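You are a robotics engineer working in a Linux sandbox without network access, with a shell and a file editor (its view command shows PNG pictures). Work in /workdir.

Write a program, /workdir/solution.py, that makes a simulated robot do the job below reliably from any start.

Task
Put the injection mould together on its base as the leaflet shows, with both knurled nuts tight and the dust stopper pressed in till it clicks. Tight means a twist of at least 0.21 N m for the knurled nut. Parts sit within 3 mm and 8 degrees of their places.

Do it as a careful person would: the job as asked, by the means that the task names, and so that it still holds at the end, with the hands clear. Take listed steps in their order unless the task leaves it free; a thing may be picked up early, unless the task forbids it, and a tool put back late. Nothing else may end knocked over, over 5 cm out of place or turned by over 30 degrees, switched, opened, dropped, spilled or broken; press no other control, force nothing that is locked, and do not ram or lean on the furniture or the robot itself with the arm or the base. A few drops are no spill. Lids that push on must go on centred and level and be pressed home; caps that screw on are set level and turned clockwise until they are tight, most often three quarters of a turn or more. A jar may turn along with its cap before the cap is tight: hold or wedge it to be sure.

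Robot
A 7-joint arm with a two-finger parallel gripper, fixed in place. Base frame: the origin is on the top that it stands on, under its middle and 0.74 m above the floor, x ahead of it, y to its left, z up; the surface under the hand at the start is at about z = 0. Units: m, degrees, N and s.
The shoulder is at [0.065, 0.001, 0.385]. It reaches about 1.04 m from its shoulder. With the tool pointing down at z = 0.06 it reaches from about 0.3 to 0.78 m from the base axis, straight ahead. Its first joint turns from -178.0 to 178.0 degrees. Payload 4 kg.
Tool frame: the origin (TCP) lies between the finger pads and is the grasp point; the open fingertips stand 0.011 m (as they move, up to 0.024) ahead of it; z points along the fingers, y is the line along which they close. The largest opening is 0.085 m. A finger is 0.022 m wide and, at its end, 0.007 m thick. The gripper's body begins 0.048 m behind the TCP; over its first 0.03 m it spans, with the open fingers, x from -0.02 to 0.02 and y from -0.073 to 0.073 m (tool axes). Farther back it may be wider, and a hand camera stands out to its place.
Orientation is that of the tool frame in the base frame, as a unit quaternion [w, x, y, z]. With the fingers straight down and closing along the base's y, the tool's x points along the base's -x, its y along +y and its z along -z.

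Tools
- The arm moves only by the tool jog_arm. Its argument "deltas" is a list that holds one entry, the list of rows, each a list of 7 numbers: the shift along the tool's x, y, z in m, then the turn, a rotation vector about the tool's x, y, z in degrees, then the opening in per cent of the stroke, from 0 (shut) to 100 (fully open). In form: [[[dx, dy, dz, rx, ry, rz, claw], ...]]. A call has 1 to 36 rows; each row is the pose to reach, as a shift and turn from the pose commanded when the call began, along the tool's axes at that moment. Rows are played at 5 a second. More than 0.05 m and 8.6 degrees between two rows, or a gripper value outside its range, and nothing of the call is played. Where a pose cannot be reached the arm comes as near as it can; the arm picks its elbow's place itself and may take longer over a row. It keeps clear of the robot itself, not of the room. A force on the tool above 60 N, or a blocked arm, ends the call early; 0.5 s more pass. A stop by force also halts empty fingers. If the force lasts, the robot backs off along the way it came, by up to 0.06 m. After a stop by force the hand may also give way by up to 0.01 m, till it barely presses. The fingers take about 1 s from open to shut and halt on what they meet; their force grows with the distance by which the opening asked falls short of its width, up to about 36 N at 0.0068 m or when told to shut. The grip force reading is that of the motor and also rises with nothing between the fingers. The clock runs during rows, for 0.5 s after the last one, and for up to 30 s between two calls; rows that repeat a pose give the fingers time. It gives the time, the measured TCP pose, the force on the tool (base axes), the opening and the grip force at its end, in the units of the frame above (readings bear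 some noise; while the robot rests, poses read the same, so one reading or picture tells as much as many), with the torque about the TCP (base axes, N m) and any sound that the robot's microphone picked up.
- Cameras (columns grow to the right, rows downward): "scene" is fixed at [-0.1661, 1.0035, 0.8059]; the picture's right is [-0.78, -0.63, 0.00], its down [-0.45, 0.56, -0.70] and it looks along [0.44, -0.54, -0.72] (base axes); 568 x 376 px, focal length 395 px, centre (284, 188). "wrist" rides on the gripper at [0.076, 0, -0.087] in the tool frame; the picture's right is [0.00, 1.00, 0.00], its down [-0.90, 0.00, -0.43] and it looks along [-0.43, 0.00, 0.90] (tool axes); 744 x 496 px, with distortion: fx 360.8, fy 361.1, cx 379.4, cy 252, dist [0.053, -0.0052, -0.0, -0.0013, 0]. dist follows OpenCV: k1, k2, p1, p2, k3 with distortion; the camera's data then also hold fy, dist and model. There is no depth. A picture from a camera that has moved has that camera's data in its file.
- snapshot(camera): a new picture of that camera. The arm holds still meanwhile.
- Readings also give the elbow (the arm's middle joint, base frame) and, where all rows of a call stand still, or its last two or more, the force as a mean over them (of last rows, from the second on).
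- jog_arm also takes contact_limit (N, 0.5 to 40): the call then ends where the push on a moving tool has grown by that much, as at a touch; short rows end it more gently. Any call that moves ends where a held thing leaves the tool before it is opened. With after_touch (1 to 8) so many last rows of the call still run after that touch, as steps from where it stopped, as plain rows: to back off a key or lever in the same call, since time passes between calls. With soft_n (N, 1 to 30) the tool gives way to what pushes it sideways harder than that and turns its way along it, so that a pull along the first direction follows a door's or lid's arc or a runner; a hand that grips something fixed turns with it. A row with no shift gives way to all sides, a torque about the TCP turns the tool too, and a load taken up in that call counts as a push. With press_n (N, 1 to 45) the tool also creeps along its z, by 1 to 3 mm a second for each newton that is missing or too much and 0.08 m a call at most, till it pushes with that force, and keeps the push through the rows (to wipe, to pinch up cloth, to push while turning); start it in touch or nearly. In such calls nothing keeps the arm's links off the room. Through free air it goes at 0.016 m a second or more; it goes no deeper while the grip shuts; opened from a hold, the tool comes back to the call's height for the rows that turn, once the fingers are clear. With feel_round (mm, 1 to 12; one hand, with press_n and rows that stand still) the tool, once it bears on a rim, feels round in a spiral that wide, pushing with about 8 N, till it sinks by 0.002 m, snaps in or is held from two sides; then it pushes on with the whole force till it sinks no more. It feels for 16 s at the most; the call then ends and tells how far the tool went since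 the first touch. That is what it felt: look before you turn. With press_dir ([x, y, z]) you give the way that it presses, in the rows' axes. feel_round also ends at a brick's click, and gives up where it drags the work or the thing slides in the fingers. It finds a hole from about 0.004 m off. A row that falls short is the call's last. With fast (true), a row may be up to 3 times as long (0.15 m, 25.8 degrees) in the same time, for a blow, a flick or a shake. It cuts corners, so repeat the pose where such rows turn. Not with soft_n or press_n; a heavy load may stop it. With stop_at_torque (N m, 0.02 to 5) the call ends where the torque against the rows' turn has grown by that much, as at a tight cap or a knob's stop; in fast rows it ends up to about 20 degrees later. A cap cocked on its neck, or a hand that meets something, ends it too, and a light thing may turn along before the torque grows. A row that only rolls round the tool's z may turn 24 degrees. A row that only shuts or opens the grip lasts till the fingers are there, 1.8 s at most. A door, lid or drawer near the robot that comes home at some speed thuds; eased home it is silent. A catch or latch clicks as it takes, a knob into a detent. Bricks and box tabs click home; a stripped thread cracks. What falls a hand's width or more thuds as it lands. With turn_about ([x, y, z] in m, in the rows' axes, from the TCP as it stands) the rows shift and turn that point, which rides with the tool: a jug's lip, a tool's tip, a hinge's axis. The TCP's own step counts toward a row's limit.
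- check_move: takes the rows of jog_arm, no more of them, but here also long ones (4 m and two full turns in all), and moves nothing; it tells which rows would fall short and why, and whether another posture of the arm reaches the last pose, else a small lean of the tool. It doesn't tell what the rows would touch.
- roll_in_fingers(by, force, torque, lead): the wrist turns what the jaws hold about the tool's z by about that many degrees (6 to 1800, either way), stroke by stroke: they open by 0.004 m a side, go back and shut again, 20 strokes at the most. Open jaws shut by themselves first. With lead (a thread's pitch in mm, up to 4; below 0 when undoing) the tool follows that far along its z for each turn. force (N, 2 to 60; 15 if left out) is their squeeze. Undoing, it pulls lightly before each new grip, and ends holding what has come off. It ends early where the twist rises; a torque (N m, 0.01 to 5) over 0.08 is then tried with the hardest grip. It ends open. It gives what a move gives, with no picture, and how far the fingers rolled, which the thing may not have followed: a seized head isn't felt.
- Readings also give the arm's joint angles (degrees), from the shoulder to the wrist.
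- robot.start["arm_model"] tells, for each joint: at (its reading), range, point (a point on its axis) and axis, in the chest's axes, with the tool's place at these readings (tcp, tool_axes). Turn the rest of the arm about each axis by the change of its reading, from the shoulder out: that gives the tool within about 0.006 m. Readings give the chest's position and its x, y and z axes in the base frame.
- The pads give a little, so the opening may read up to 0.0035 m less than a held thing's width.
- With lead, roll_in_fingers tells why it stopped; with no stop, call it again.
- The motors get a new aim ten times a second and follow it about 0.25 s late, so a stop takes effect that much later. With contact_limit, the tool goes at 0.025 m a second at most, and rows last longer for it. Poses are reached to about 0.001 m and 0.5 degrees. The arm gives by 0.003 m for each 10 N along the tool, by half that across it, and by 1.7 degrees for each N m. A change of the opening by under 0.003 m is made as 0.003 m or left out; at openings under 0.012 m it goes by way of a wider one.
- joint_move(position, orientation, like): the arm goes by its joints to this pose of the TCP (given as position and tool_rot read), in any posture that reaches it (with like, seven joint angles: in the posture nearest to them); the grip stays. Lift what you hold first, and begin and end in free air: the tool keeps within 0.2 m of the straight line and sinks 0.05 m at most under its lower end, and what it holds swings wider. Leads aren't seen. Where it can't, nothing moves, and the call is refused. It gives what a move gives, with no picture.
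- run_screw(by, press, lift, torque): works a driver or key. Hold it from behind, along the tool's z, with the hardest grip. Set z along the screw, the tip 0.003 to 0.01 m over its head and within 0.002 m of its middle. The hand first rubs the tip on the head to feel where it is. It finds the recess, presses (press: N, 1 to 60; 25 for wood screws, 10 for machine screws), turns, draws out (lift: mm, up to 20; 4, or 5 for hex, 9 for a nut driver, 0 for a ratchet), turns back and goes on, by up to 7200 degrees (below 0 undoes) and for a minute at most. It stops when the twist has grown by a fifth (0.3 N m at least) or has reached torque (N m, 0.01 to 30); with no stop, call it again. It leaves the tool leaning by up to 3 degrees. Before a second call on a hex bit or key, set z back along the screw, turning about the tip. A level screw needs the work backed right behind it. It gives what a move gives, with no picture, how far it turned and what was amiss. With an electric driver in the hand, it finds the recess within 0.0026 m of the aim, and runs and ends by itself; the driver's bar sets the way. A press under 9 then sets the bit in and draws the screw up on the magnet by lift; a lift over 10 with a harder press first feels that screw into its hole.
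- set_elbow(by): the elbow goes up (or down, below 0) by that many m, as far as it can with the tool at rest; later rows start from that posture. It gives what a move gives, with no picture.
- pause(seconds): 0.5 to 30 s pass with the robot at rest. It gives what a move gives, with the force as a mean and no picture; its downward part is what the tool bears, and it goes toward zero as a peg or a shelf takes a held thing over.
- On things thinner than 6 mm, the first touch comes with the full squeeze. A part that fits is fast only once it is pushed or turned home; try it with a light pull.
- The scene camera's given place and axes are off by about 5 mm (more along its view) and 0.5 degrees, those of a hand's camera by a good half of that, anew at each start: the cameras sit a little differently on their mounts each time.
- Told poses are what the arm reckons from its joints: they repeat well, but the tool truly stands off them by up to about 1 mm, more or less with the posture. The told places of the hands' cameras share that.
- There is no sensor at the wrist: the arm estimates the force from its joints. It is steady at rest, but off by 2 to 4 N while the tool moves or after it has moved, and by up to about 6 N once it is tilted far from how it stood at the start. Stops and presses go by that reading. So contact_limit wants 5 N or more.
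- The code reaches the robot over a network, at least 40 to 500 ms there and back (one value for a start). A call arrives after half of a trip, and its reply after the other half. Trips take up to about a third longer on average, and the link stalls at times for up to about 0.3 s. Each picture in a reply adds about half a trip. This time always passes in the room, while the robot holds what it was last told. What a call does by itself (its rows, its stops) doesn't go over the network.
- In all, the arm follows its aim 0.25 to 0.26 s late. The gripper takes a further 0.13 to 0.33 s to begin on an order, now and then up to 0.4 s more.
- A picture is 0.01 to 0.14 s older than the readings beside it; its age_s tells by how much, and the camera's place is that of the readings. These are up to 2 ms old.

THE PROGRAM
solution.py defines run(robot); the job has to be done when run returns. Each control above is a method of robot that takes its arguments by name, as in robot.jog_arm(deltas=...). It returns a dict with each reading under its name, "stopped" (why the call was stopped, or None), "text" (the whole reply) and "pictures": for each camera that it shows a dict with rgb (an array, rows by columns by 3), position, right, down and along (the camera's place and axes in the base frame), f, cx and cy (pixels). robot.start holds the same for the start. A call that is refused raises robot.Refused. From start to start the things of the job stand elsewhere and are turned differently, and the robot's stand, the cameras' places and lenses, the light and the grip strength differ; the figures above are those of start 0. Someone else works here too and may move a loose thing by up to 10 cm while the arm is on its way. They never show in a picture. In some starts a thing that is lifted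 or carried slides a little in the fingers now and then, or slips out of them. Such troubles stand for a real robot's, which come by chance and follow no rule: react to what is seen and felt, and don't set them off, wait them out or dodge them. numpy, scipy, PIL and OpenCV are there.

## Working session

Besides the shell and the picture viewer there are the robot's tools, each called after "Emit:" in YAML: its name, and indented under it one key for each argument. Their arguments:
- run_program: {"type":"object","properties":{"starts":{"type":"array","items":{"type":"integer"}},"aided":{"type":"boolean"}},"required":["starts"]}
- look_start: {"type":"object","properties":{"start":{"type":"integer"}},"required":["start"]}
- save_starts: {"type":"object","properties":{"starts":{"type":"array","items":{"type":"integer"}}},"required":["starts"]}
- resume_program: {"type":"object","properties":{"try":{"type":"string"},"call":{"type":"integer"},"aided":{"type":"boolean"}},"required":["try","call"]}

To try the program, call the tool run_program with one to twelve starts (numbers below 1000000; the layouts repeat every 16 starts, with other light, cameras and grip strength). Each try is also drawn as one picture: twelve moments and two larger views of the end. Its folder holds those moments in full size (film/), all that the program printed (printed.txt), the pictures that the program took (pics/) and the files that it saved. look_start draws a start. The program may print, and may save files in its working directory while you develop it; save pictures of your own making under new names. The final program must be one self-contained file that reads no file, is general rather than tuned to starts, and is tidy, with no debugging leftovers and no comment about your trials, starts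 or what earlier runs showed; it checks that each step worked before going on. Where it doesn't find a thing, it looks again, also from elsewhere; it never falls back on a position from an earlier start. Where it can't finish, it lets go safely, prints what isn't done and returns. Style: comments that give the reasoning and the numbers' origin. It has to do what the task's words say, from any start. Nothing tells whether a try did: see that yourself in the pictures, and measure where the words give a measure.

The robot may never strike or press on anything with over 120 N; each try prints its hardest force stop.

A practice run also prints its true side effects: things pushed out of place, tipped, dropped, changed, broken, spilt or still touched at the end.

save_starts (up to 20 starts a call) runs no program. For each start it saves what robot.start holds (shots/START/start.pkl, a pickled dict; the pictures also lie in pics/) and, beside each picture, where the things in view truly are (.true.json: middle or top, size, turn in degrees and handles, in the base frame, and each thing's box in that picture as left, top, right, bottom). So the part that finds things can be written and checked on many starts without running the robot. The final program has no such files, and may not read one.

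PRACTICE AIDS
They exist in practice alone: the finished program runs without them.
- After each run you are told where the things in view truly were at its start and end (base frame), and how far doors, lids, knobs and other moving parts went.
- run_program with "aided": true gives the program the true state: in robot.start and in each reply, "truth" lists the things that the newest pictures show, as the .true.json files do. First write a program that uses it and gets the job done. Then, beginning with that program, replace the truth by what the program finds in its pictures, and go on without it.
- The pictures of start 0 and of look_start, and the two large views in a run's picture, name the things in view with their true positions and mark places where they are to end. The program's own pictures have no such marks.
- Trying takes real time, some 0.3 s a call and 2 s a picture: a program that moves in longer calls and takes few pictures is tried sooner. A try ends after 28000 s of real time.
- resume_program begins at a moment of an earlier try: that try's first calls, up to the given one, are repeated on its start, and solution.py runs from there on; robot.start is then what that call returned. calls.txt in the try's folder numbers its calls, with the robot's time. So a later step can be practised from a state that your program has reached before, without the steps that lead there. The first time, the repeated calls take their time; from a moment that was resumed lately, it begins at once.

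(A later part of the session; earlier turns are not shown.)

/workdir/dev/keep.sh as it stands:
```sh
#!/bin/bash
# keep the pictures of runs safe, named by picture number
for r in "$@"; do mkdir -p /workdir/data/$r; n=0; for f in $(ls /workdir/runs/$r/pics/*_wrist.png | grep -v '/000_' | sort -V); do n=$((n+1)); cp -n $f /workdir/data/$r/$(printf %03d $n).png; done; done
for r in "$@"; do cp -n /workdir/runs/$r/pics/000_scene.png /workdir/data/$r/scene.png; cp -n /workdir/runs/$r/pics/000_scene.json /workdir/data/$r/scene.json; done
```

```bash
cd /workdir && cat src/j_job.py
```

```text
# ---------------------------------------------------------------------------------------------
# The job.
# ---------------------------------------------------------------------------------------------
HOME = 2.7  # a part is home within so much of its seat; the task allows 3
# A nut slips 3 mm over its stud and meets the thread 7 mm above its seat; the stopper meets its
# catch 2 mm above its own. Up to these heights they are in, but still loose.
ENTERED = {"nut": 8.7, "stopper": 3.2}


def sits_on(seat, part, reach):
    off = part.middle - seat.middle
    return norm(off[:2]) < 2.5 and abs(off[2]) < reach and abs(wrap(part.lean, 180)) < 5


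class Job:
    def __init__(self, robot):
        self.robot, self.arm, self.bench = robot, Arm(robot), Bench()
        self.held, self.grip = None, None  # the part in the fingers, and its pose in the tool's frame
        self.span = 0.0                    # the opening at which it is held
        self.fast = set()                  # the steps whose nut is tight or whose stopper has clicked
        self.spreads = itertools.cycle((1.0, 1.25, 1.6))  # each new survey looks from other places

    # ----- moving about -----

    @property
    def droop(self):
        """How much lower the held part may hang unseen: its end dips so far as it swivels by 25 degrees."""
        return 0.42 * self.held.shape.high[0]

    def room(self, pose):
        """The free space round the hand and what it holds, with the tool at this pose. A strip
        40 mm high over the table is kept free for what has not been seen."""
        movers = [hand_at(pose, self.arm.width)]
        if self.held:
            movers += [Thing(self.held.kind, shift(z=-dip) @ pose @ self.grip) for dip in (0, self.droop)]
        return min(min(gap(mover, self.bench.but(self.held), 15), mover.lowest - 40) for mover in movers)

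    def cross(self, goal):
        """Up as far as is needed to clear everything, across, and down to the goal."""
        arm = self.arm
        arm.raise_elbow()
        step = inv(arm.aim) @ goal
        if norm(step[:3, 3]) < 12 and norm(turn_of(step)) < 10 and not arm.tangled:
            poses = straight(arm.aim, goal)
        else:
            for height in np.arange(min(arm.aim[2, 3], goal[2, 3]), 480, 15):
                up, over = (shift(z=max(height - pose[2, 3], 0)) @ pose for pose in (arm.aim, goal))
                across = sweep(arm.stance_near(up), stance(over))
                if all(self.room(pose) > 12 for pose in [up, *across]):
                    break
            poses = (straight(arm.aim, up) * int(height > arm.aim[2, 3]) + across
                     + straight(over, goal) * int(height > goal[2, 3]))
        poses = SLIP(self, poses)  # DEV
        arrived = arm.play(poses)
        self.check_hold()
        arm.raise_elbow()
        return arrived

    def travel(self, goal):
        if self.cross(goal) and not self.arm.tangled:
            return
        log('   untangle', self.arm.reply["joint angles"], self.arm.reply["stopped"], stance(goal))  # DEV
        self.cross(leaning(300, np.clip(stance(self.arm.aim)[1], -70, 70), 350, 35))
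        if self.arm.tangled:
            self.arm.untangle()
            log('   joint move', self.arm.reply["joint angles"])  # DEV
            self.check_hold()
        if not self.cross(goal):
            raise Trouble("the arm did not get there")

    def move(self, pose, step=ROW_MM, **options):
        arrived = self.arm.go(pose, step, **options)
        self.check_hold()
        return arrived

    def carry(self, pose, step=ROW_MM, **options):
        """Moves the held part straight to a pose."""
        return self.move(pose @ inv(self.grip), step, **options)

    def rise(self, by):
        if self.arm.pose[2, 3] < 280:
            self.move(shift(z=by) @ self.arm.pose, 10)

    def check_hold(self):
        if not self.held:
            return
        self.held.pose = self.arm.pose @ self.grip
        if self.arm.reply["stopped"]:
            self.arm.set_fingers(0)
        if self.arm.width < self.span - 3:
            part, self.held = self.held, None
            self.bench.forget(part)
            raise Trouble(f"the {part.kind} slipped from the fingers")

    # ----- looking -----

    def look_from(self, view):
        self.travel(view)
        return self.arm.look()

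    def survey(self):
        """Two arcs of views over the part of the table that the scene camera faces."""
        scene = Picture(self.robot.start["pictures"]["scene"])
        x, y, _ = scene.on_level(scene.centre)[0] - SHOULDER
        bearing, spread = np.degrees(np.arctan2(y, x)), next(self.spreads)
        way = -1 if stance(self.arm.aim)[1] > bearing else 1
        return [leaning(reach, np.clip(bearing + way * spread * off, -100, 100), height, lean)
                for reach, height, lean, offs in ((280, 310, 10, (-70, -35, 0, 35, 70)),
                                                  (385, 340, 35, (56, 28, 0, -28, -56))) for off in offs]

    def views_of(self, spot):
        """Tool poses that look at a spot from three sides."""
        bearing = np.degrees(np.arctan2(spot[1], spot[0] - SHOULDER[0]))
        for twist in (0, 110, -110):
            for swing in (0, -15, 15, -30, 30, -45):
                view = shift(*spot) @ turn(z=bearing) @ turn(y=swing) @ turn(z=twist) @ DOWN @ shift(z=-190)
                if reachable(view) and self.room(view) > 12:
                    yield view
                    break

    def take_stock(self):
        """Finds the base and the parts, and then looks at the base from near."""
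        self.bench = bench = Bench()
        scene = Picture(self.robot.start["pictures"]["scene"])
        bench.set_leaflet(scene)
        bench.take_stock(scene, [self.look_from(view) for view in self.survey()])
        log_things(bench.things)  # DEV
        for base in bench.known("base"):
            views = [base.pose @ turn(z=yaw) @ shift(-20, 0, 190) @ DOWN for yaw in (0, 90, 180, 270)]
            views = sorted(filter(reachable, views), key=lambda view: stance(view)[TWIST])
            if len(views) < 3:
                views += self.views_of(base.middle)
            if bench.calibrate(base, [self.look_from(view) for view in views]):
                bench.mould = [base]
                return
        raise Trouble("the mould's base is not in sight")

    def search(self, seat):
        """Looks for a part where it went missing, on the rack and the mould, and then all over."""
        bench, kind, pictures = self.bench, seat.kind, []
        self.arm.set_fingers(STROKE)
        spots, bench.lost = bench.last_seen(kind), [thing for thing in bench.lost if thing.kind != kind]
        spots += [rack.middle for rack in bench.known("rack") if kind == "pin"] + [seat.middle]
        for k, spot in enumerate(spots):
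            if lacking(kind, bench.things) and all(norm((spot - other)[:2]) > 50 for other in spots[:k]):
                pictures = [self.look_from(view) for view in self.views_of(spot * (1, 1, 0.4))]
                SEARCHED(self, seat, spot)  # DEV
                near = norm((spot - seat.middle)[:2]) <= 50  # from afar, an empty seat looks like a filled one
                bench.update(pictures, None, (0.5, 0.4, 0.33), seat if near else None)
                bench.find_strays(kind, spot, pictures)
        if lacking(kind, bench.things):
            pictures += [self.look_from(view) for view in self.survey()]
            bench.take_in(pictures, (0.5, 0.4, 0.3))
        log('   searched', [desc(thing) for thing in bench.loose(kind)])  # DEV
        if not bench.loose(kind):
            raise Trouble(f"there is no {kind} in sight")

    def fit_held(self, picture):
        """Finds the part in the fingers. Between the flat pads it can only slide and swivel."""
        tool, others = self.arm.pose, self.bench.but(self.held)

        def fitted(grip, play):
            part = Thing(self.held.kind, tool @ grip)
            quality = fit([part], [picture], play, others, axes=tool[:3, :3])[0]
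            # Any pose would fit in which the fingers hide nearly all of it.
            return quality * min(1, 1.3 * view_of(part, picture, others) / in_view), inv(tool) @ part.pose

        before, tip = self.grip, fingertip(self.span)
        in_view = min(view_of(Thing(self.held.kind, tool @ before), picture, others), 0.5) + 0.01
        quality, self.grip = fitted(before, (1.5, 0.5, 0.4, 0.3, 1.5, 0.5))
        if quality < 0.65:  # it may have slid too far for the fit to follow
            log('   held poor', round(quality, 2))  # DEV
            pinch, best = shift(z=tip - 5), quality + 0.03
            for x, z, swivel in itertools.product(range(-15, 16, 3), range(-3, 22, 3), range(-30, 31, 10)):
                guess = shift(x, 0, z) @ pinch @ turn(y=swivel) @ inv(pinch) @ before
                found, grip = fitted(guess, (3, 0.5, 3, 0.3, 5, 0.5))
                slide, points = inv(pinch) @ grip @ inv(before) @ pinch, apply(grip, self.held.shape.points)
                # Stray edges fit some pose or other, so a long slide needs better evidence.
                score = found - 0.01 * norm(slide[:3, 3]) - 0.003 * norm(turn_of(slide))
                if found > 0.55 and score > best and ((abs(points[:, 0]) < 11) & (points[:, 2] < tip - 2)).any():
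                    best, quality, self.grip = score, found, grip
        self.held.pose, self.held.merit = tool @ self.grip, quality
        log('   held', round(quality, 2), self.grip[:3, 3], 'moved', self.grip[:3, 3] - before[:3, 3], turn_of(self.grip @ inv(before)))  # DEV
        show(picture, [self.held], self.bench.things)  # DEV

    # ----- taking a part -----

    def approach(self, seat):
        """Goes over the next part, and plans anew till a close look has changed nothing."""
        self.arm.set_fingers(STROKE)
        part = place = None
        for _ in range(6):
            if not self.bench.loose(seat.kind):
                break
            seen = part
            part, plan = self.bench.plan(seat, self.arm.pose[:3, 3])
            hover = plan.pick @ plan.tool @ shift(z=-HOVER) if plan else next(self.views_of(part.middle), None)
            log(' plan', desc(part), plan and (stance(plan.pick @ plan.tool), plan.width, plan.opening))  # DEV
            if hover is None or (part is seen and norm(part.middle - place) < 4):
                return part, plan
            picture, place = self.look_from(hover), part.middle
            self.bench.update([picture])
            show(picture, [part], self.bench.things)  # DEV
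        raise Trouble(f"the {seat.kind} is not where it seemed to be")

    def nudge(self, part, seat):
        """Pushes a part to where the fingers can get round it."""
        poses = plan_nudge(part, seat, self.bench.things, self.bench.is_table)
        if not poses:
            self.bench.missed.append(part.middle)
            self.bench.forget(part)
            raise Trouble(f"there is no way to take hold of the {part.kind}")
        start, end = poses
        picture = self.look_from(start @ shift(z=-HOVER))
        there = self.bench.refit(part, picture)
        self.bench.forget(part)
        self.arm.set_fingers(0)
        if there and self.move(start, 4, contact_limit=10):
            left = np.inf  # a plate goes by jerks; it is pushed on for as long as it gives way
            while norm((end - self.arm.pose)[:3, 3]) < left - 3:
                left = norm((end - self.arm.pose)[:3, 3])
                if self.move(end, 4, contact_limit=18):
                    break
            self.move(shift(*(start - end)[:3, 3] / 10) @ self.arm.pose)
        log('   nudged', self.arm.pose[:3, 3] - end[:3, 3])  # DEV
        self.move(self.arm.pose @ shift(z=-HOVER), 10)

    def pick(self, part, plan):
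        arm = self.arm
        target = plan.pick @ plan.tool
        hover = target @ shift(z=-HOVER)

        def back_off(reason):
            arm.set_fingers(plan.opening)
            arm.go(hover)
            self.bench.forget(part)
            raise Trouble(reason)

        self.travel(hover)
        arm.set_fingers(plan.opening)
        if not (arm.go(target @ shift(z=-6), 5, contact_limit=10) and arm.go(target, 2, contact_limit=10)):
            if norm((arm.pose - target)[:3, 3]) > 2.5 or hand_at(arm.pose, arm.width).lowest > 3.5:
                back_off(f"something is in the way to the {part.kind}")
            arm.go(shift(z=0.7) @ arm.pose)  # it was only the table
        # A last look: it may have been moved meanwhile.
        picture, before = arm.look(), part.pose
        if not self.bench.refit(part, picture):
            back_off(f"the {part.kind} is no longer there")
        log('   last look', round(view_of(part, picture, self.bench.things), 2), 0, round(part.merit, 2))  # DEV
        arm.set_fingers(0)
        log('   grasp', round(arm.width, 1), 'tilt', round(angle(target[:3, 2], -UP)))  # DEV
        if not plan.width - 4.5 < arm.width < max(plan.width + 2.5, plan.opening - 10):
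            self.bench.missed.append(part.middle)
            back_off(f"the fingers missed the {part.kind}")
        self.held, self.span, self.grip = part, arm.width, inv(arm.pose) @ part.pose
        if arm.width < plan.width + 1.5:  # the fingers have centred the part and turned it square with them
            slide = inv(arm.pose) @ part.pose @ inv(before) @ plan.pick @ plan.tool
            self.grip = shift(slide[0, 3], 0, slide[2, 3]) @ inv(plan.tool)
        self.move(shift(z=20) @ arm.aim, 5)
        self.move(shift(z=30) @ arm.aim)
        self.fit_held(arm.look())

    # ----- putting it down -----

    def stand(self, goals, steepest):
        """Of the goals, that to which the held part is best brought, and the opening to let go."""
        poses = [pose for goal in goals for pose in alike(self.held.kind, goal)]
        ways = stands(poses, inv(self.grip), self.span, steepest, 2.5)
        best = best_stand(ways, self.span, self.bench.but(self.held))
        return best and best[1:]

    def height_over(self, goal):
        return (self.arm.pose @ self.grip)[2, 3] - goal[2, 3]

    def release(self, opening):
        arm = self.arm
        arm.go(arm.pose)  # takes the load off, so that the hand does not jump as it lets go
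        self.held.pose, self.held = arm.pose @ self.grip, None
        arm.set_fingers(opening)
        arm.go(arm.aim @ shift(z=-20), 7)
        arm.go(arm.aim @ shift(z=20 - HOVER))
        arm.set_fingers(STROKE)

    def set_down(self, seat=None):
        """Stands or lays the held part on a bare place on the table."""
        part, bench = self.held, self.bench
        for goals in itertools.chain(bench.stages(part, seat), bench.stages(part, None)):
            if stand := self.stand(goals, STEEPEST + 5):
                break
        else:
            return self.let_lie()
        goal, opening = stand
        picture = self.look_from(shift(z=30) @ goal @ inv(self.grip))
        self.fit_held(picture)
        bench.update([picture], part)
        if gap(Thing(part.kind, goal), bench.but(part)) < 15:
            raise Trouble(f"the place for the {part.kind} is taken")
        if not self.stand([goal], STEEPEST + 10):  # it has slid meanwhile
            return self.let_lie()
        self.carry(shift(z=12) @ goal, 5, contact_limit=10)
        self.carry(shift(z=-6) @ goal, 2, contact_limit=7)
        log('   set down', round(self.height_over(goal), 1), desc(part))  # DEV
        sure = part.merit > 0.4 and abs(self.height_over(goal)) < 4
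        self.release(opening)
        part.pose = shift(z=-part.lowest) @ part.pose
        if not sure:
            bench.forget(part)

    def let_lie(self):
        """Lowers the held part onto a bare place just as it hangs, to be looked for afresh."""
        part, arm = self.held, self.arm
        spots = self.bench.free_spots(part)
        if spots:
            self.travel(upright_over(spots[0], 90, self.span))
        arm.go(shift(z=2 - hand_at(arm.pose, self.span).lowest) @ arm.pose, 3, contact_limit=7)
        log('   let lie', arm.pose[:3, 3])  # DEV
        self.release(self.span + 12)
        self.bench.forget(part)

    def lower(self, goal, reach):
        """Lowers the held part onto its seat, to within reach of it; false if it sticks."""
        part = self.held
        # It hovers as low as it can with room to shift sideways.
        lift = next((lift + 3 for lift in range(120, 12, -3)
                     if gap(Thing(part.kind, shift(z=lift) @ goal), self.bench.mould) < 7), 15)
        self.travel(shift(z=lift + 12 + self.droop) @ goal @ inv(self.grip))
        for height in (lift + 20,) * (part.kind in PLATES) + (lift, lift - 3):
            picture = self.arm.look()
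            self.fit_held(picture)
            if part.merit < 0.4 or not self.stand([goal], steepest_for(part.kind) + 10):
                return False
            seat = self.bench.mould_shift(picture) @ goal
            show(picture, [joined(self.bench.mould)], [part])  # DEV
            self.carry(shift(z=height) @ seat, 5)
        SLIP(self, None)  # DEV
        for depth in (3, 15):  # the second only if it has met nothing yet
            self.carry(shift(z=-depth) @ seat, 2.5, contact_limit=10)
            if self.height_over(goal) > -2:
                break
        log('   down', (self.arm.pose @ self.grip)[:3, 3] - seat[:3, 3], bool(self.arm.reply["stopped"]))  # DEV
        # The holes leave 0.4 mm of play, about what the camera can tell: a rim is left by feel.
        before = np.inf
        while reach < self.height_over(goal) < before - 1.5 and norm((part.pose - seat)[:2, 3]) < 5:
            before = self.height_over(goal)
            self.arm.press(12, feel_round=3)
            self.check_hold()
            log('   felt', (self.arm.pose @ self.grip)[:3, 3] - seat[:3, 3], str(self.arm.reply["stopped"])[18:70])  # DEV
        if before < np.inf:  # it may have given way in the fingers instead of sinking in
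            self.fit_held(self.arm.look())
        if (-14 < self.height_over(goal) < max(reach, 4.5) and norm((part.pose - seat)[:2, 3]) < 5
                and angle(part.pose[:3, 2], seat[:3, 2]) < 10):
            return True
        self.move(shift(z=lift + 5 - self.height_over(goal)) @ self.arm.pose, 4)
        return False

    def start_nut(self, goal):
        """Turns the nut clockwise under a light push, and tries by a pull if the thread has taken."""
        arm = self.arm
        turned = np.clip(arm.reply["joint angles"][6] + 130, 30, 120)  # well short of the joint's end
        poses = [about(self.held.middle, turn(z=-part)) @ arm.aim for part in np.linspace(0, turned, 20)]
        arm.press(8, poses[:6] + list(itertools.takewhile(reachable, poses[6:])))  # a leaning wrist swings round
        self.check_hold()
        before = self.height_over(goal)
        self.move(shift(z=9) @ arm.pose, 1, contact_limit=6)
        log('   started', round(before, 1), round(self.height_over(goal), 1))  # DEV
        return self.height_over(goal) < before + 3

    def fit_in(self, seat):
        """Brings the held part onto its seat; false if that does not work out with this grip."""
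        part = self.held
        for _ in range(3):
            stand = self.stand([seat.pose], steepest_for(part.kind) + 6)
            if not stand or part.merit < 0.4:  # no way in, or no telling how it sits in the fingers
                break
            goal, opening = stand
            if self.lower(goal, ENTERED.get(part.kind, HOME)) and (part.kind != "nut" or self.start_nut(goal)):
                self.release(opening)
                self.inspect(part, seat)
                return True
        return False

    def inspect(self, part, seat):
        """Believes a part to be on its seat only if a picture shows it there; else it counts as
        missing, and is looked for from several sides."""
        self.bench.forget(part)
        picture = self.arm.look()
        moved = self.bench.mould_shift(picture)
        part.pose = moved @ shift(z=max(part.pose[2, 3] - seat.pose[2, 3], 0)) @ seat.pose
        judge(part, [picture], self.bench.things, IN_HOLE)
        show(picture, [part], self.bench.things)  # DEV
        part.pose = inv(moved) @ part.pose
        if part.merit > 0.45 and sits_on(seat, part, ENTERED.get(part.kind, HOME - 1) + 1):
            self.bench.things.append(part)
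            self.bench.lost.remove(part)
        self.bench.check_pins([picture])
        log('   seated', round(part.merit, 2), round(view_of(part, picture, self.bench.things), 2), (inv(seat.pose) @ part.pose)[:3, 3])  # DEV

    # ----- making it fast -----

    def tighten(self, nut, seat):
        """Runs a nut down its M6 thread, and twists it well over the 0.21 N m that are asked."""
        arm = self.arm
        lowest = upright_over(seat.pose[:3, 3], 5, 30)
        tool = shift(z=nut.pose[2, 3] - seat.pose[2, 3]) @ lowest
        self.travel(shift(z=40) @ tool)
        arm.set_fingers(42)
        if not arm.go(tool, 4, contact_limit=10):
            raise Trouble("something is in the way to the nut")
        for _ in range(6):  # a call makes two to three turns, and seven are needed
            if arm.pose[2, 3] < lowest[2, 3]:  # the tool follows the thread even if the nut lags
                arm.go(shift(z=lowest[2, 3] + 1 - arm.pose[2, 3]) @ arm.pose)
            stop = arm.roll(1800, 0.25)
            log('   rolled', round(arm.pose[2, 3] - lowest[2, 3], 1), arm.reply["text"].split('fingers rolled')[1].replace('\n', ' '))  # DEV
            if stop:
                break
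        if "twist" in stop:
            # A margin for the reading's error. Weak fingers slip here, which does no harm.
            arm.roll(30, 0.35)
            log('   rolled', round(arm.pose[2, 3] - lowest[2, 3], 1), arm.reply["text"].split('fingers rolled')[1].replace('\n', ' '))  # DEV
            nut.pose = seat.pose
        arm.set_fingers(45)
        arm.go(shift(z=HOVER) @ arm.aim, 10)
        return "twist" in stop

    def press_home(self, stopper, seat):
        """Presses the stopper with the shut fingertips, with the 45 N that a push fit takes at most."""
        arm = self.arm
        tool = upright_over(seat.pose[:3, 3], stopper.shape.high[2], 0)
        self.travel(shift(z=40) @ tool)
        arm.set_fingers(0)
        arm.go(shift(z=10) @ tool, 10)
        arm.go(shift(z=-2) @ tool, 2, contact_limit=8)
        clicked = bool(arm.reply.get("heard"))
        arm.press(45, [arm.aim] * 20)
        clicked |= bool(arm.reply.get("heard"))
        log('   pressed', clicked, round(arm.pose[2, 3] - tool[2, 3], 1), arm.reply["ft_force"])  # DEV
        arm.go(shift(z=HOVER + 15) @ arm.pose, 5)
        stopper.pose = seat.pose
        return clicked

    # ----- the steps -----

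    def on_seat(self, seat, reach):
        return next((part for part in self.bench.loose(seat.kind) if sits_on(seat, part, reach)), None)

    def advance(self, step):
        """Does the next thing that a step needs."""
        bench, kind, seat = self.bench, step[0], self.bench.seat(step)
        if self.held:
            if self.held.kind != kind or not self.fit_in(seat):
                self.set_down(self.held.kind == kind and seat)
        elif (part := self.on_seat(seat, HOME)) and (kind not in ENTERED or step in self.fast):
            part.pose = seat.pose
            bench.mould.append(part)
        elif kind in ENTERED and (part := self.on_seat(seat, ENTERED[kind] + 1)):
            if self.tighten(part, seat) if kind == "nut" else self.press_home(part, seat):
                self.fast.add(step)
            self.arm.set_fingers(STROKE)
            self.inspect(part, seat)
        elif not bench.loose(kind) or (bench.last_seen(kind) and lacking(kind, bench.things)):
            self.search(seat)
        else:
            part, plan = self.approach(seat)
            if plan:
                self.pick(part, plan)
            else:
                self.nudge(part, seat)

    def run(self):
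        effort = collections.Counter()
        while steps := self.bench.steps_left():
            step = steps[0]
            if self.bench.mould and (effort[step] == (step == STEPS[0])): save_state(self); log('=====', *step)  # DEV
            effort[step] += 1
            if effort[step] > 50:  # three moves do a step when all goes well
                raise Trouble(f"the {step[0]} could not be put in")
            try:
                if self.bench.mould:
                    self.advance(step)
                else:
                    self.take_stock()
            except (Trouble, self.robot.Refused) as trouble:
                print(f"Trying again: {trouble}.")
                log('!! trouble', trouble, self.arm.pose[:3, 3], self.arm.reply["time"])  # DEV
                effort[step] += 3
                self.arm.go(shift(z=60 * (self.arm.pose[2, 3] < 250)) @ self.arm.pose, 10)

    def stand_back(self):
        """Puts down what may still be held, and takes the hand clear."""
        for put_down in (self.set_down, self.let_lie):
            if self.held:
                with contextlib.suppress(Trouble, self.robot.Refused):
                    put_down()
        self.rise(80)


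def run(robot):
    job = Job(robot)
    load_state(job)  # DEV
    try:
        job.run()
        print("The mould is together, both nuts are tight and the stopper has clicked in.")
    except Exception as trouble:  # whatever went wrong, the hand must not be left holding a part
        print(f"Stopped: {trouble}. Not done: {', '.join(kind for kind, _ in job.bench.steps_left())}.")
    job.stand_back()
```

```bash
cd /workdir && dev/keep.sh 036_start8{0,1,2,3,4,5,6,7,8,9} 2>&1 | tail -3; cat src/i_bench.py
```

```text
# ---------------------------------------------------------------------------------------------
# What is known about the table.
# ---------------------------------------------------------------------------------------------
class Trouble(Exception):
    """A move did not work out; the step can be tried again."""


# The leaflet's steps: each part with its seat in the base's frame.
STEPS = ([("spacer", (x, 0, 20)) for x in POSTS] + [("ejector", (0, 0, 20))]
         + [("pin", (x, y, 26)) for x, y in PINS] + [("retainer", (0, 0, 32))]
         + [("spring", (x, 0, 42)) for x in GUIDES] + [("core", (0, 0, 72))]
         + [("insert", (x, 0, 82)) for x in POCKETS] + [("cavity", (0, 0, 92))]
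         + [("nut", (x, 0, 110)) for x in POSTS]
         + [("bush", (0, 0, 92)), ("ring", (0, 0, 110)), ("stopper", (0, 0, 119))])


class Bench:
    def __init__(self):
        self.things = [Thing("stand", np.eye(4))]
        self.mould = []      # the base and the parts that are home on it
        self.pictures = []   # those of the survey; they tell where the table top is
        self.lost = []       # parts that have gone missing, as they were last seen
        self.missed = []     # where the fingers have found nothing to take

    def seat(self, step):
        return Thing(step[0], self.mould[0].pose @ shift(*step[1]))

    def steps_left(self):
        return [step for step in STEPS if not any(
            part.kind == step[0] and np.allclose(part.pose, self.seat(step).pose) for part in self.mould)]

    def known(self, kind):
        return [thing for thing in self.things if thing.kind == kind]

    def loose(self, kind):
        return [thing for thing in self.known(kind) if thing not in self.mould]

    def but(self, *left_out):
        return [thing for thing in self.things if thing not in left_out]

    def forget(self, thing):
        self.things.remove(thing)
        self.lost.append(thing)

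    def last_seen(self, kind):
        return [thing.middle for thing in self.lost[::-1] if thing.kind == kind]

    def set_leaflet(self, scene):
        if leaflet := find_leaflet(scene):
            self.things = self.but(*self.known("leaflet"), *self.known("prop"))
            self.things += [leaflet, Thing("prop", leaflet.pose @ inv(RESTS["leaflet"][0]))]

    def take_stock(self, scene, pictures):
        """Finds everything in the survey. The large coloured things come first, since seeing
        them from several places tells how the cameras truly sit."""
        self.pictures, mount = pictures, pictures[0].mount
        mount.learn_table(pictures)
        fixed = list(self.things)
        for picture in pictures:
            scan(picture, [picture], self.things, 0.46, ("blue", "red", "wood"))
            picture.guesses.clear()
        marks = [thing for thing in self.things if thing.kind in ("cavity", "ejector", "rack")]
        self.things = fixed + marks
        if marks:
            fit(marks, pictures, ON_TABLE, fixed, (8, 6, 4, 3, 2, 1.5), mount=mount)
            self.make_sure(marks, pictures)
            fit(marks, [scene], [0.01] * 6, fixed, (6, 5, 4, 3, 2, 1.5), mount=scene.mount)
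            self.set_leaflet(scene)
        self.take_in(pictures, (0.62, 0.5, 0.42, 0.3))

    def make_sure(self, things, pictures):
        """Fits long things to all the pictures of them at once."""
        for thing in things:
            if judge(thing, pictures, self.things, ON_TABLE):
                settle(thing, pictures, self.things)

    def take_in(self, pictures, merits, seat=None):
        """Adds what the pictures show of new things, the clearest first."""
        for least in merits:
            for picture in pictures:
                scan(picture, pictures, self.things, least)
            if least == merits[0]:
                self.try_holes(pictures, seat)

    def try_holes(self, pictures, seat):
        """Looks for missing parts where they stand off the table: the pins in their rack, which
        may lie either way round, and the part that is due on its way down to its seat."""
        guesses = [Thing("pin", rack.pose @ shift(side * x, 0, 10))
                   for rack in self.known("rack") for side in (1, -1) for x in RACK_HOLES]
        if seat:
            lifts = np.arange(0, 125 - seat.pose[2, 3], 3)  # up to the top of the posts
            guesses += [Thing(seat.kind, shift(z=lift) @ seat.pose) for lift in lifts]
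        guesses = [thing for thing in guesses
                   if lacking(thing.kind, self.things) and judge(thing, pictures, self.things, IN_HOLE) > 0.42]
        for thing in sorted(guesses, key=lambda thing: -thing.merit):
            if lacking(thing.kind, self.things) and gap(thing, self.known(thing.kind)) > 0:
                self.things.append(thing)
                log('   hole', desc(thing))  # DEV

    def find_strays(self, kind, spot, pictures):
        """Looks for parts that are not flat on the table. These vie with weak finds that are."""
        weak = [thing for thing in self.loose(kind) if thing.merit < 0.55 and thing.lean > 5]
        if weak or lacking(kind, self.things):
            self.things = self.but(*weak)
            scene = spot, pictures, self.things
            guesses = weak + (hunt_pins(*scene) if kind == "pin" else hunt(kind, *scene))
            worth = {thing: thing.merit + 0.05 * (thing in weak)
                     - 0.08 * sum(norm(thing.middle - place) < 8 for place in self.missed) for thing in guesses}
            for thing in sorted(guesses, key=worth.get, reverse=True):
                axis = apply(thing.pose, np.linspace(0, thing.shape.high * UP, 20))
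                if lacking(kind, self.things) and worth[thing] > 0.33 and all(
                        other.distance(*axis) > 1.5 and gap(thing, [other]) > -2 for other in self.known(kind)):
                    self.things.append(thing)
                    log('   stray', desc(thing), thing in weak)  # DEV

    def check_pins(self, pictures):
        """Till the retainer holds them, the pins can be knocked over."""
        if all(part.kind != "retainer" for part in self.mould):
            for pin in [part for part in self.mould if part.kind == "pin"]:
                close = [picture for picture in pictures
                         if norm(picture.eye - pin.middle) < 330 and view_of(pin, picture, self.things) > 0.5]
                judge(ghost := Thing("pin", pin.pose), close, self.but(pin), IN_HOLE)  # DEV
                if close and judge(Thing("pin", pin.pose), close, self.but(pin), IN_HOLE) < 0.38:
                    log('   toppled', desc(ghost))  # DEV
                    self.mould.remove(pin)
                    self.forget(pin)
                elif close: log('   refit standing', desc(ghost))  # DEV

    def calibrate(self, base, close):
        """Close views from all sides fix the base, and the camera's seat on the hand; false if they
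        do not bear the base out."""
        self.make_sure([base], close)
        marks = [thing for thing in self.things if thing.kind in ("base", "ring", *PLATES) and all(
            view_of(thing, picture, self.things) < 0.6 or has_colour(thing, picture, self.things) > 0.5
            for picture in close)]
        self.pictures += close
        fit(marks, self.pictures, (3, 3, 0.3, 0.03, 0.03, 3), self.things, (4, 3, 2, 2, 1.5), mount=close[0].mount)
        merit = judge(Thing("base", base.pose), close, self.but(base), ON_TABLE); log('base merit', merit)  # DEV
        return judge(Thing("base", base.pose), close, self.but(base), ON_TABLE) > 0.42

    def refit(self, thing, picture):
        """Fits a loose thing anew; false if the picture shows that it is no longer there."""
        if view_of(thing, picture, self.things) < (0.35 if thing.kind == "pin" else 0.65):
            return True
        if thing.lean < 5 and thing.lowest < 2:
            play = (3, 3, 0.2, 0.2, 0.2, 3)
        elif thing.lean < 5 and thing.kind == "pin":
            play = (1.5, 1.5, 0.2, 0.5, 0.5, 0.5)
        else:
            play = (3, 3, 0.7, 3, 3, 6)
        before = thing.middle  # DEV
        judge(thing, [picture], self.things, play, (6, 4, 3, 2, 1.5))
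        if 0.27 < thing.merit < 0.55:
            settle(thing, [picture], self.things)
        if thing.kind == "pin" and thing.lean > 80:  # its head is told from its tip only from near
            other = Thing("pin", about(thing.middle, turn(z=180)) @ thing.pose)
            if judge(other, [picture], self.but(thing), play, (6, 4, 3, 2, 1.5)) > thing.merit + 0.03:
                thing.pose, thing.merit = other.pose, other.merit
            log('   ends', round(thing.merit, 2), round(other.merit, 2))  # DEV
        if thing.lean > 5 and thing.lowest < 1:
            thing.pose = shift(z=-thing.lowest) @ thing.pose
        log('   refit', desc(thing), 'moved', thing.middle - before)  # DEV
        return thing.merit > (0.35 if thing.kind == "pin" else 0.27)

    def update(self, pictures, held=None, merits=(0.4,), seat=None):
        """Brings what is known up to date with new pictures: things may have been moved."""
        self.check_pins(pictures)
        for picture in pictures:
            for thing in self.but(*self.mould, held):
                off = picture.eye - thing.middle
                # A grazing view from afar places a thing badly.
                if thing.kind in COLOUR_OF and norm(off[:2]) < 2 * off[2] + 100 and not self.refit(thing, picture):
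                    log('   gone', desc(thing))  # DEV
                    self.forget(thing)
        self.take_in(pictures, merits, seat)

    def mould_shift(self, picture):
        """How the mould seems moved in this picture. The error of the arm and of the camera's
        place is the same for the held part, so it drops out between the two."""
        whole = joined(self.mould)
        before = whole.pose
        fit([whole], [picture], (0.7, 0.7, 0.3, 0.1, 0.1, 0.3), self.but(*self.mould), (3, 2, 1.5, 1.5))
        log('   mould', 0.6, (inv(before) @ whole.pose)[:3, 3], turn_of(inv(before) @ whole.pose))  # DEV
        return whole.pose @ inv(before)

    def is_table(self, points):
        return any(picture.shows_table(np.reshape(points, (-1, 3))) for picture in self.pictures)

    def free_spots(self, part):
        """Bare places on the table, within easy reach, nearest to the part first."""
        room = part.shape.radius + 40
        ring = circle(2 * room - 40, 0)[::3, :3]
        spots = []
        for reach, bearing in itertools.product(range(360, 660, 30), range(-100, 101, 5)):
            spot = apply(turn(z=bearing), (reach, 0, 0)) + SHOULDER * (1, 1, 0)
            clear = all(other.distance(spot + 10 * UP) > room for other in self.but(part))
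            if clear and self.is_table(spot + ring):
                spots.append(spot)
        return sorted(spots, key=lambda spot: norm(spot - part.middle))

    def stages(self, part, seat):
        """Sets of poses on the table from which the part is easier to take to its seat, if given."""
        spots, others = self.free_spots(part)[:3], self.but(part)
        yaws = [0] if part.kind in ROUND else range(0, 180, 30)
        for spot in spots:
            goals = [shift(*spot) @ turn(z=yaw) for yaw in yaws]
            yield [goal for goal in goals if not seat or plan_seating(Thing(part.kind, goal), seat, others)]
        # What is upside down or hemmed in is first laid on its side, so that it can be stood up there.
        for spot, rest in itertools.product(spots, RESTS[part.kind]):
            if part.lean > 15 and abs(rest[2, 2]) < 0.1:
                goals = [shift(*spot) @ turn(z=yaw) @ rest for yaw in range(0, 360, 30)]
                upright = [shift(*spot) @ turn(z=yaw) for yaw in yaws]
                yield [goal for goal in goals if not seat or plan_move(Thing(part.kind, goal), upright, others)]

    def plan(self, seat, hand):
        """The part to take next, and how: straight to the seat if that can be done, else to a
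        better place on the table; failing that, a neighbour that is in the way goes first."""
        parts = sorted(self.loose(seat.kind), key=lambda part: (part.merit < 0.45, norm(part.middle - hand)))
        # A part that has fallen onto the mould must be off it before another goes on.
        parts = [part for part in parts if gap(part, self.mould) < 3 and part.middle[2] > 25] or parts
        for part in parts:
            if plan := plan_seating(part, seat, self.things):
                return part, plan
        neighbours = [thing for thing in self.but(*self.mould, *parts) if thing.kind in PINCHES
                      and seat.kind not in PLATES and thing.lowest < 2 and gap(thing, parts, 50) < 50]
        for part in parts + sorted(neighbours, key=lambda thing: gap(thing, parts, 50)):
            for goals in filter(None, self.stages(part, part in parts and seat)):
                # Fingers that come askew do for a part that is only shifted, not turned over.
                shifted = abs(part.lean - angle(goals[0][:3, 2], UP)) < 30
                turns = part.kind in ("spacer", "insert") or part.lean > 15
                plans = {skew: plan_move(part, goals, self.things, skew=skew)
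                         for skew in ((0, 15, 30, 45) if shifted and turns else (0,))}
                costs = {skew: plan.cost + (skew / 10) ** 1.5 + 3 * bool(skew)
                         for skew, plan in plans.items() if plan}
                if costs:
                    return part, plans[min(costs, key=costs.get)]
        return parts[0], None
```

```bash
cd /workdir && cat src/f_find.py
```

```text
# ---------------------------------------------------------------------------------------------
# Finding things: a patch of colour tells where to look, the edges tell what lies there and how.
# ---------------------------------------------------------------------------------------------
KINDS = {"blue": ["cavity"], "red": ["ejector", "stopper"], "yellow": ["insert", "ring", "spring"],
         "wood": ["rack"], "grey": ["base", "core", "retainer", "spacer", "nut", "bush", "pin"]}
COLOUR_OF = {kind: colour for colour, kinds in KINDS.items() for kind in kinds}
# How far a guess may be off, along and about x, y and z, in mm and degrees.
ON_TABLE, FALLEN = (8, 8, 0.3, 0.3, 0.3, 8), (5, 5, 0.5, 3, 3, 8)
IN_HOLE, ANYHOW = (0.6, 0.6, 2, 0.7, 0.7, 0.7), (3, 3, 3, 8, 8, 8)


def match(kind, rest, picture, patch):
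    """Slides the outline of a thing over a patch, turned every way; returns the two best guesses."""
    shape = SHAPES[kind]
    rows, columns = np.nonzero(patch)
    centre = np.array([columns.mean(), rows.mean()])
    level = apply(rest, shape.solids[shape.solids[:, 3:6].prod(1).argmax(), :3])[2]
    spot = picture.on_level(centre, level)[0] * (1, 1, 0)
    radius = shape.radius * picture.focal[0] / norm(spot - picture.eye)
    # Scaled down so that a turn of half a step moves the outline by less than two pixels.
    scale = min(1.0, 26 / radius)
    half = int(1.6 * radius * scale) + 3
    slide = int(scale * (max(np.ptp(rows), np.ptp(columns)) / 3 + 0.4 * radius)) + 2
    size = 2 * (half + slide) + 1
    windows = []
    for field, gain in zip((*picture.grain, patch.astype(np.float32)), (scale ** -0.5, scale ** -0.5, 0.4)):
        field = cv2.getRectSubPix(field, (round(size / scale),) * 2, tuple(centre))
        field = cv2.GaussianBlur(cv2.resize(field, (size, size), interpolation=cv2.INTER_AREA), (0, 0), 0.8)
        windows.append(np.lib.stride_tricks.sliding_window_view(gain * field, (2 * slide + 1,) * 2))
    upright = abs(rest[2, 2]) > 0.99
    sweep = 1 if kind in ROUND and upright else 360 if kind in (*ROUND, "rack") or not upright else 180
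    guesses = []
    for yaw in range(0, sweep, 12 if radius < 20 else 6):
        pose = shift(*spot) @ turn(z=yaw) @ rest
        edges = shape.outline(apply(inv(pose), picture.eye))
        pixels = picture.project(apply(pose, edges[:, :3]))
        along = picture.project(apply(pose, edges[:, :3] + 0.1 * edges[:, 3:6])) - pixels
        inside = (pixels + pixels[::-1] + pixels.mean(0)) / 3
        score = 0
        for window, points, weight in zip(windows, (pixels, pixels, inside), (*doubled(along).T, 1)):
            cells = np.clip(np.round((points - centre) * scale).astype(int) + half, 0, 2 * half)
            weight = (weight * edges[:, 6] / edges[:, 6].sum()).astype(np.float32)
            score = score + np.tensordot(weight, window[cells[:, 1], cells[:, 0]], 1)
        _, score, _, cell = cv2.minMaxLoc(score)
        guesses.append((score, yaw, centre + (np.array(cell) - slide) / scale))
    best = []
    for score, yaw, pixel in sorted(guesses, key=lambda guess: -guess[0]):
        if len(best) < 2 and all(abs(wrap(yaw - other[1], sweep)) > 20 for other in best):
            best.append((score, yaw, picture.on_level(pixel, level)[0] * (1, 1, 0)))
    return [(score, Thing(kind, shift(*place) @ turn(z=yaw) @ rest)) for score, yaw, place in best]


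def find_leaflet(scene):
    """The leaflet is the largest patch of fine dark print on white in the scene camera's picture."""
    light = scene.rgb.mean(2)
    paper = cv2.morphologyEx(light, cv2.MORPH_CLOSE, np.ones((5, 5), np.uint8))
    ink = (light < 0.8 * paper) & (paper > 0.8 * np.median(light)) & (norm(scene.hue) < 0.3)
    for patch in split(cv2.GaussianBlur(ink.astype(np.float32), (0, 0), 6) > 0.1, 2000):
        for _, leaflet in match("leaflet", RESTS["leaflet"][0], scene, patch):
            if fit([leaflet], [scene], (30, 30, 0.3, 0.3, 0.3, 8), reaches=(8, 6, 4, 3, 2, 2))[0] > 0.45:
                return leaflet
    return None


def split(mask, least):
    """The connected patches of at least so many pixels, largest first."""
    _, labels, sizes, _ = cv2.connectedComponentsWithStats(mask.astype(np.uint8), connectivity=4)
    sizes = sizes[1:, cv2.CC_STAT_AREA]
    return [labels == k + 1 for k in np.argsort(-sizes) if sizes[k] >= least]


def unexplained(picture, things):
    """The mask of the open table top, and for each colour what no known thing accounts for."""
    table = np.zeros(picture.rgb.shape[:2], np.uint8)
    pieces = split(picture.coloured("table"), table.size / 50)
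    if pieces:
        cv2.fillConvexPoly(table, cv2.convexHull(cv2.findNonZero(np.any(pieces, 0).astype(np.uint8))), 1)
    table = table > 0
    hand = picture.shadow(picture.hand, picture.tool, 5) | picture.shadow(SHAPES["stand"], np.eye(4), 2)
    masks = {colour: picture.coloured(colour) & ~hand for colour in KINDS}
    for thing in things:
        if thing.kind in ("leaflet", "prop"):
            table &= ~picture.shadow(thing.shape, thing.pose, 5)
        elif thing.kind in COLOUR_OF:
            free = ~picture.shadow(thing.shape, thing.pose, 2)
            # Holes look grey, and the rim of a coloured part looks like wood.
            for colour in ("grey", "wood", COLOUR_OF[thing.kind]):
                masks[colour] &= free
    for colour, mask in masks.items():
        masks[colour] = cv2.morphologyEx((mask & table).astype(np.uint8), cv2.MORPH_OPEN, np.ones((3, 3))) > 0
    return table | hand, masks


def view_of(thing, picture, things):
    """The share of the thing's outline that the picture can show."""
    points = apply(thing.pose, thing.shape.points[::3])
    return picture.sees(points, near_line_of_sight(thing, things, picture.eye)).mean()


def has_colour(thing, picture, things):
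    """The share of the thing's colour in what the picture shows of its upper side."""
    shape, random = thing.shape, np.random.default_rng(0)
    points = random.uniform(shape.low, shape.high, (400, 3))
    points = apply(thing.pose, points[shape.distance(points) < -0.8])
    points[:, 2] = 0.25 * points[:, 2] + 0.75 * points[:, 2].max()
    points = points[picture.sees(points, near_line_of_sight(thing, things, picture.eye))]
    columns, rows = np.round(picture.project(points)).astype(int).T
    return picture.coloured(COLOUR_OF[thing.kind])[rows, columns].sum() / (len(points) + 1)


def judge(thing, pictures, things, play, reaches=(3, 2, 1.5)):
    """Fits a thing to the nearest pictures that show its place, and gives it a merit from 0 to 1:
    the share of its edges that are found, if it has the right colour."""
    share = 0.3 if thing.kind == "pin" or thing.lowest > 5 else 0.6
    witnesses = [picture for picture in pictures if view_of(thing, picture, things) > share]
    witnesses = sorted(witnesses, key=lambda picture: norm(picture.eye - thing.middle))[:4]
    thing.merit = fit([thing], witnesses, play, things, reaches)[0] if witnesses else 0.0
    if witnesses and thing.kind != "pin":  # a polished pin has the colour of what is round it
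        thing.merit *= min(1, 2 * np.mean([has_colour(thing, picture, things) for picture in witnesses]))
    return thing.merit


def settle(thing, pictures, things):
    """A long thing still fits fairly well when it is slid along itself or has one side astray,
    so a middling fit is begun anew from all round, for as long as that makes it better."""
    if thing.kind in LONG and thing.merit < 0.7 and thing.lean < 5 and thing.lowest < 2:
        length, others = thing.shape.high[0], [other for other in things if other is not thing]
        ways = (0, 180) if thing.kind == "rack" else (0,)
        starts = [shift(x) @ turn(z=way) for x in np.arange(-length, length, 8) for way in ways]
        starts += [shift(y=y) @ turn(z=yaw) for y in (-8, -4, 0, 4, 8) for yaw in (-3, 0, 3)]
        rivals = [Thing(thing.kind, thing.pose @ start) for start in starts]
        best = max(rivals, key=lambda rival: judge(rival, pictures, others, ON_TABLE, (5, 3, 2, 1.5)))
        log('   settle', desc(thing), '->', desc(best))  # DEV
        if best.merit > thing.merit + 0.03:
            thing.pose, thing.merit = best.pose, best.merit
            settle(thing, pictures, things)


def on_table(thing, picture, things):
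    """Whether the table lies all round a thing: a piece of the table's edge looks like a pin."""
    ring = apply(shift(*thing.middle[:2]), circle(2 * thing.shape.radius + 10, 0)[:, :3])
    ring = ring[picture.sees(ring, things)]
    columns, rows = np.round(picture.project(ring)).astype(int).T
    return picture.coloured("table")[rows, columns].sum() >= 0.7 * len(ring)


def at_hand(place):
    """What lies behind the robot or far beyond its reach belongs to someone else's bench."""
    x, y, _ = place - SHOULDER
    return np.hypot(x, y) < 1150 and abs(np.degrees(np.arctan2(y, x))) < 130


def identify(patch, colour, picture, pictures, things):
    """The best guess of each kind at what a patch shows, judged by all pictures of its place."""
    rows, columns = np.nonzero(patch)
    spot = picture.on_level((columns.mean(), rows.mean()))[0] * (1, 1, 0)
    found = []
    for fallen in (False, True):
        guesses = []
        for kind in KINDS[colour]:
            for rest in RESTS[kind][1:] * lacking(kind, things) if fallen else RESTS[kind][:1]:
                # Only the top of a metal part may show its colour, and patches may run together.
                if 0.12 < patch.sum() / (picture.shadow(SHAPES[kind], shift(*spot) @ rest).sum() + 1) < 2.5:
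                    guesses += match(kind, rest, picture, patch)
        for _, thing in sorted(guesses, key=lambda guess: -guess[0])[:5]:
            if view_of(thing, picture, things) > 0.5:
                play = FALLEN if fallen else ON_TABLE
                fit([thing], [picture], play, things, (4, 3, 2))
                judge(thing, pictures, things, play)
                explains = (picture.shadow(thing.shape, thing.pose, 2) & patch).sum() / patch.sum()
                thing.merit *= min(1, 1.3 * explains) * (0.9 if fallen else 1)
                if fallen and not on_table(thing, picture, things):
                    continue
                DBG(thing, explains)  # DEV
                found.append(thing)
    best = {thing.kind: thing for thing in sorted(found, key=lambda thing: thing.merit)}
    return sorted(best.values(), key=lambda thing: -thing.merit)


def scan(picture, pictures, things, least, colours=tuple(KINDS)):
    """Adds what is new in the picture to the list of things, if its merit is at least so high."""

    def believed(thing):
        # A piece of a large part can look like a fallen small one, so those are believed last.
        if thing.merit < least or (thing.lean > 5 and least > 0.45) or not at_hand(thing.middle):
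            return False
        # A small part may lie in a hole of a part of another colour.
        rivals = [other for other in things if COLOUR_OF.get(other.kind, colour) == colour]
        return (lacking(thing.kind, things) or (thing.merit > 0.6 and thing.lean < 5)) and gap(thing, rivals) > -4

    table, masks = unexplained(picture, things)
    for colour in colours:
        mask = masks[colour]
        while patches := split(mask, 20):
            patch = patches[0]
            key = cv2.boundingRect(patch.astype(np.uint8))
            around = (cv2.dilate(patch.astype(np.uint8), np.ones((7, 7))) > 0) & ~patch
            # A sliver of the floor, the wall or the leaflet has the table on one side only.
            if key not in picture.guesses and table[around].mean() > 0.72:
                picture.guesses[key] = identify(patch, colour, picture, pictures, things)
            thing = next(filter(believed, picture.guesses.get(key, ())), None)
            if thing:
                settle(thing, pictures, things)
                things.append(thing)
            mask &= ~(picture.shadow(thing.shape, thing.pose, 2) if thing else patch)


def attitudes(kind):
    """Turns of a part about its middle, so close that neighbours differ by about 5 mm at its rim."""
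    shape = SHAPES[kind]
    step = max(np.degrees(5 / shape.radius), 8)
    for tip in np.arange(0, 50 if kind in PLATES else 91 if kind in (*EITHER_WAY_UP, "ring") else 181, step):
        yaws = np.linspace(0, 360, int(360 * np.sin(np.radians(tip)) / step) + 1, endpoint=False)
        for yaw, spin in itertools.product(yaws, [0] if kind in ROUND else np.arange(0, 180, step)):
            yield turn(z=yaw) @ turn(y=tip) @ turn(z=spin) @ shift(*-shape.middle)


def skyline(things, places):
    """How high the things rise over these places on the table, found by halving."""
    heights = np.zeros(len(places))
    for step in 64 / 2 ** np.arange(8):
        probes = places + (heights + step)[:, None] * UP
        heights += step * np.any([thing.hides(probes, 1e6 * UP, -1) for thing in things], 0)
    return heights


def familiar(picture, things):
    """Two masks: the edges of the known things, and what the hand and the leaflet's print take up."""
    edges, taken = np.zeros(picture.rgb.shape[:2], np.uint8), picture.shadow(picture.hand, picture.tool, 3)
    for thing in things:
        points = apply(thing.pose, thing.shape.outline(apply(inv(thing.pose), picture.eye))[:, :3])
        for pixel in picture.project(points[picture.sees(points, near_line_of_sight(thing, things, picture.eye))]):
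            cv2.circle(edges, np.round(pixel).astype(int), 3, 1, -1)
        if thing.kind == "leaflet":
            taken |= picture.shadow(thing.shape, thing.pose, 5)
    return edges > 0, taken


def novelty(kind, picture, things):
    """The picture's grain and the part's colour, each less what the known things account for."""
    edges, taken = familiar(picture, things)
    colour = picture.coloured(COLOUR_OF[kind]) & ~picture.shadow(picture.hand, picture.tool, 3)
    for thing in things:
        if COLOUR_OF.get(thing.kind) == COLOUR_OF[kind]:
            colour &= ~picture.shadow(thing.shape, thing.pose, 1)
    fields = np.dstack([*(grain * ~(edges | taken) for grain in picture.grain), colour]).astype(np.float32)
    return cv2.GaussianBlur(fields, (0, 0), max(1.3, SHAPES[kind].radius / 30))


def is_borne(thing, things):
    """Whether a thing rests on the table or on something, rather than in the air or under the table."""
    levels = np.array([apply(rest, thing.shape.middle)[2] for rest in RESTS[thing.kind]])
    supports = [other for other in things if other.kind != "leaflet"]  # which is too steep
    return thing.lowest > -4 and (gap(thing, supports) < 2.5 or abs(levels - thing.middle[2]).min() < 3)


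def hunt(kind, spot, pictures, things):
    """Looks for a part that has fallen on or against other things: it is laid on them in every
    attitude and at every place round the spot. Returns the guesses that fit and do not float."""
    shape, random = SHAPES[kind], np.random.default_rng(0)
    cell, span = max(3, shape.radius / 14), 145
    count = int((span + shape.radius) / cell) + 1
    grid = np.mgrid[-count:count + 1, -count:count + 1].reshape(2, -1).T
    places = np.c_[spot[:2] + cell * grid, np.zeros(len(grid))]
    heights, inner = skyline(things, places), np.flatnonzero(cell * norm(grid) < span)
    fields = [novelty(kind, picture, things) for picture in pictures]

    def score(attitude, middles, samples):
        total = 0
        for picture, field in zip(pictures, fields):
            edges = shape.outline(apply(inv(attitude), picture.eye - middles.mean(0)))
            size = edges[:, 6].sum() ** 0.3  # a longer outline that fits is better evidence
            edges = edges[random.choice(len(edges), samples, p=edges[:, 6] / edges[:, 6].sum())]
            points = apply(attitude, edges[:, :3])
            pixels = picture.project(middles[:, None] + points)
            further = apply(attitude, edges[:, :3] + 0.1 * edges[:, 3:6])
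            along = picture.project(middles.mean(0) + further) - picture.project(middles.mean(0) + points)
            grain = (picture.sample(pixels, field)[..., :2] * doubled(along)).sum(2)
            colour = picture.sample(0.6 * pixels + 0.4 * pixels.mean(1, keepdims=True), field)[..., 2]
            total = total + size * (grain + 0.3 * colour).mean(1)
        return total

    guesses = []
    for attitude in attitudes(kind):
        points = apply(attitude, shape.points[::3])
        under = np.round(points[:, :2] / cell).astype(int) @ (2 * count + 1, 1)
        middles = places[inner] + (heights[inner[:, None] + under] - points[:, 2]).max(1)[:, None] * UP
        middles = middles[np.argsort(-score(attitude, middles, 10))[:60]]
        # It may have sunk into a pocket or a hole, which the skyline does not show.
        middles = np.vstack([middles - sunk * UP for sunk in (0, 3, 6, 9)])
        scores = score(attitude, middles, 60)
        guesses.append((scores.max(), Thing(kind, shift(*middles[scores.argmax()]) @ attitude)))
    guesses = [thing for _, thing in sorted(guesses, key=lambda guess: -guess[0])[:60]]
    return [thing for thing in guesses
            if judge(thing, pictures, things, ANYHOW, (6, 4, 3, 2, 1.5)) > 0.48 and is_borne(thing, things)]


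def fine_grain(picture, things):
    """The grain of the sharp edges alone, which leaves shadows out. Known edges count less."""
    edges, taken = familiar(picture, things)
    smooth = np.clip(cv2.GaussianBlur(picture.rgb, (0, 0), 0.7), 0, 255).astype(np.uint8)
    sharp = np.pad((cv2.Canny(smooth, 40, 70, L2gradient=True) > 0)[8:-8, 8:-8], 8) & ~taken
    return np.dstack([grain * sharp * (1 - 0.7 * edges) for grain in picture.grain]).astype(np.float32)


def flanked(ends, picture, field):
    """How well an edge runs along either side of each of many pins, which are given by their ends."""
    head, tip = picture.project(ends[:, :1]), picture.project(ends[:, 1:])
    along = (tip - head) / (norm(tip - head)[..., None] + 1e-6)
    depth = apply(inv(picture.pose), ends.mean(1, keepdims=True))[..., 2:]
    aside = along[..., ::-1] * (1, -1) * 3 * picture.focal / depth  # the shank's radius is 3 mm
    axis, grain = head + np.linspace(0, 1, 14)[:, None] * (tip - head), doubled(along[:, 0])
    flanks = [picture.sample(axis + side * aside, field) for side in (1, -1)]
    both = np.minimum(*(np.einsum("nki,ni->nk", flank, grain) for flank in flanks))
    # The root prefers some evidence in every picture to much in one; a view from the end tells little.
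    return np.sqrt(np.maximum(both.mean(1), 0) * np.minimum(norm(tip - head)[:, 0] / 40, 1) + 0.008)


def hunt_pins(spot, pictures, things):
    """A pin is too thin for a grid of guesses. A million are strewn round the spot instead, and
    the best are shaken less and less till they lie between two edges in all the pictures."""
    random, length = np.random.default_rng(0), SHAPES["pin"].high[2]
    grains = [fine_grain(picture, things) for picture in pictures]
    fine, coarse = ([cv2.GaussianBlur(grain, (0, 0), blur) for grain in grains] for blur in (1, 2.2))

    def score(ends, fields):
        return sum(flanked(ends, *view) for view in zip(pictures, fields)) * (ends[..., 2].min(1) > 0)

    def to_length(ends):
        way = np.diff(ends, axis=1)
        return ends.mean(1, keepdims=True) + way * [[-0.5], [0.5]] * length / norm(way)[..., None]

    best, count = [], (30000, 1, 3)
    for level in range(3, 76, 2):
        middles = spot * (1, 1, 0) + random.uniform((-130, -130, level), (130, 130, level), count)
        # Of those that are high enough to stand, half do so, or nearly.
        ways = random.normal(size=count) + random.choice((0, 0, 4, 30), count) * UP * (level > 35)
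        ends = to_length(middles + ways * [[-1], [1]])
        ends[..., 2] = np.clip(ends[..., 2], 2, 2 * level - 2)
        ends = to_length(ends)
        best.append(ends[np.argsort(-score(ends, coarse))[:15]])
    best = np.vstack(best)
    for shake in np.geomspace(4, 0.5, 16):
        slides = random.normal(size=(50, len(best), 1, 1)) * np.diff(best, axis=1) / 30
        moves = shake * (random.normal(size=(50, *best.shape)) + slides)
        tries = np.array([best] + [to_length(best + move) for move in moves])
        scores = score(np.vstack(tries), coarse if shake > 2 else fine).reshape(len(tries), -1)
        best = tries[scores.argmax(0), np.arange(len(best))]
    distinct = []
    for ends in best[np.argsort(-scores.max(0))]:
        if len(distinct) < 50 and all(abs(ends - other).max() > 6 for other in distinct):
            distinct += [ends, ends[::-1]]
    poses = [frame(head, Rotation.align_vectors([tip - head], [UP])[0].as_matrix()) for head, tip in distinct]
    guesses = [Thing("pin", pose @ shift(z=slide)) for pose in poses for slide in (-6, -3, 0, 3, 6)]
    # A mirror image fits too, but lies inside what mirrors it.
    return [pin for pin in guesses if judge(pin, pictures, things, ANYHOW) > 0.45 and is_borne(pin, things)
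            and all(thing.distance(pin.middle) > 0 for thing in things)]
```

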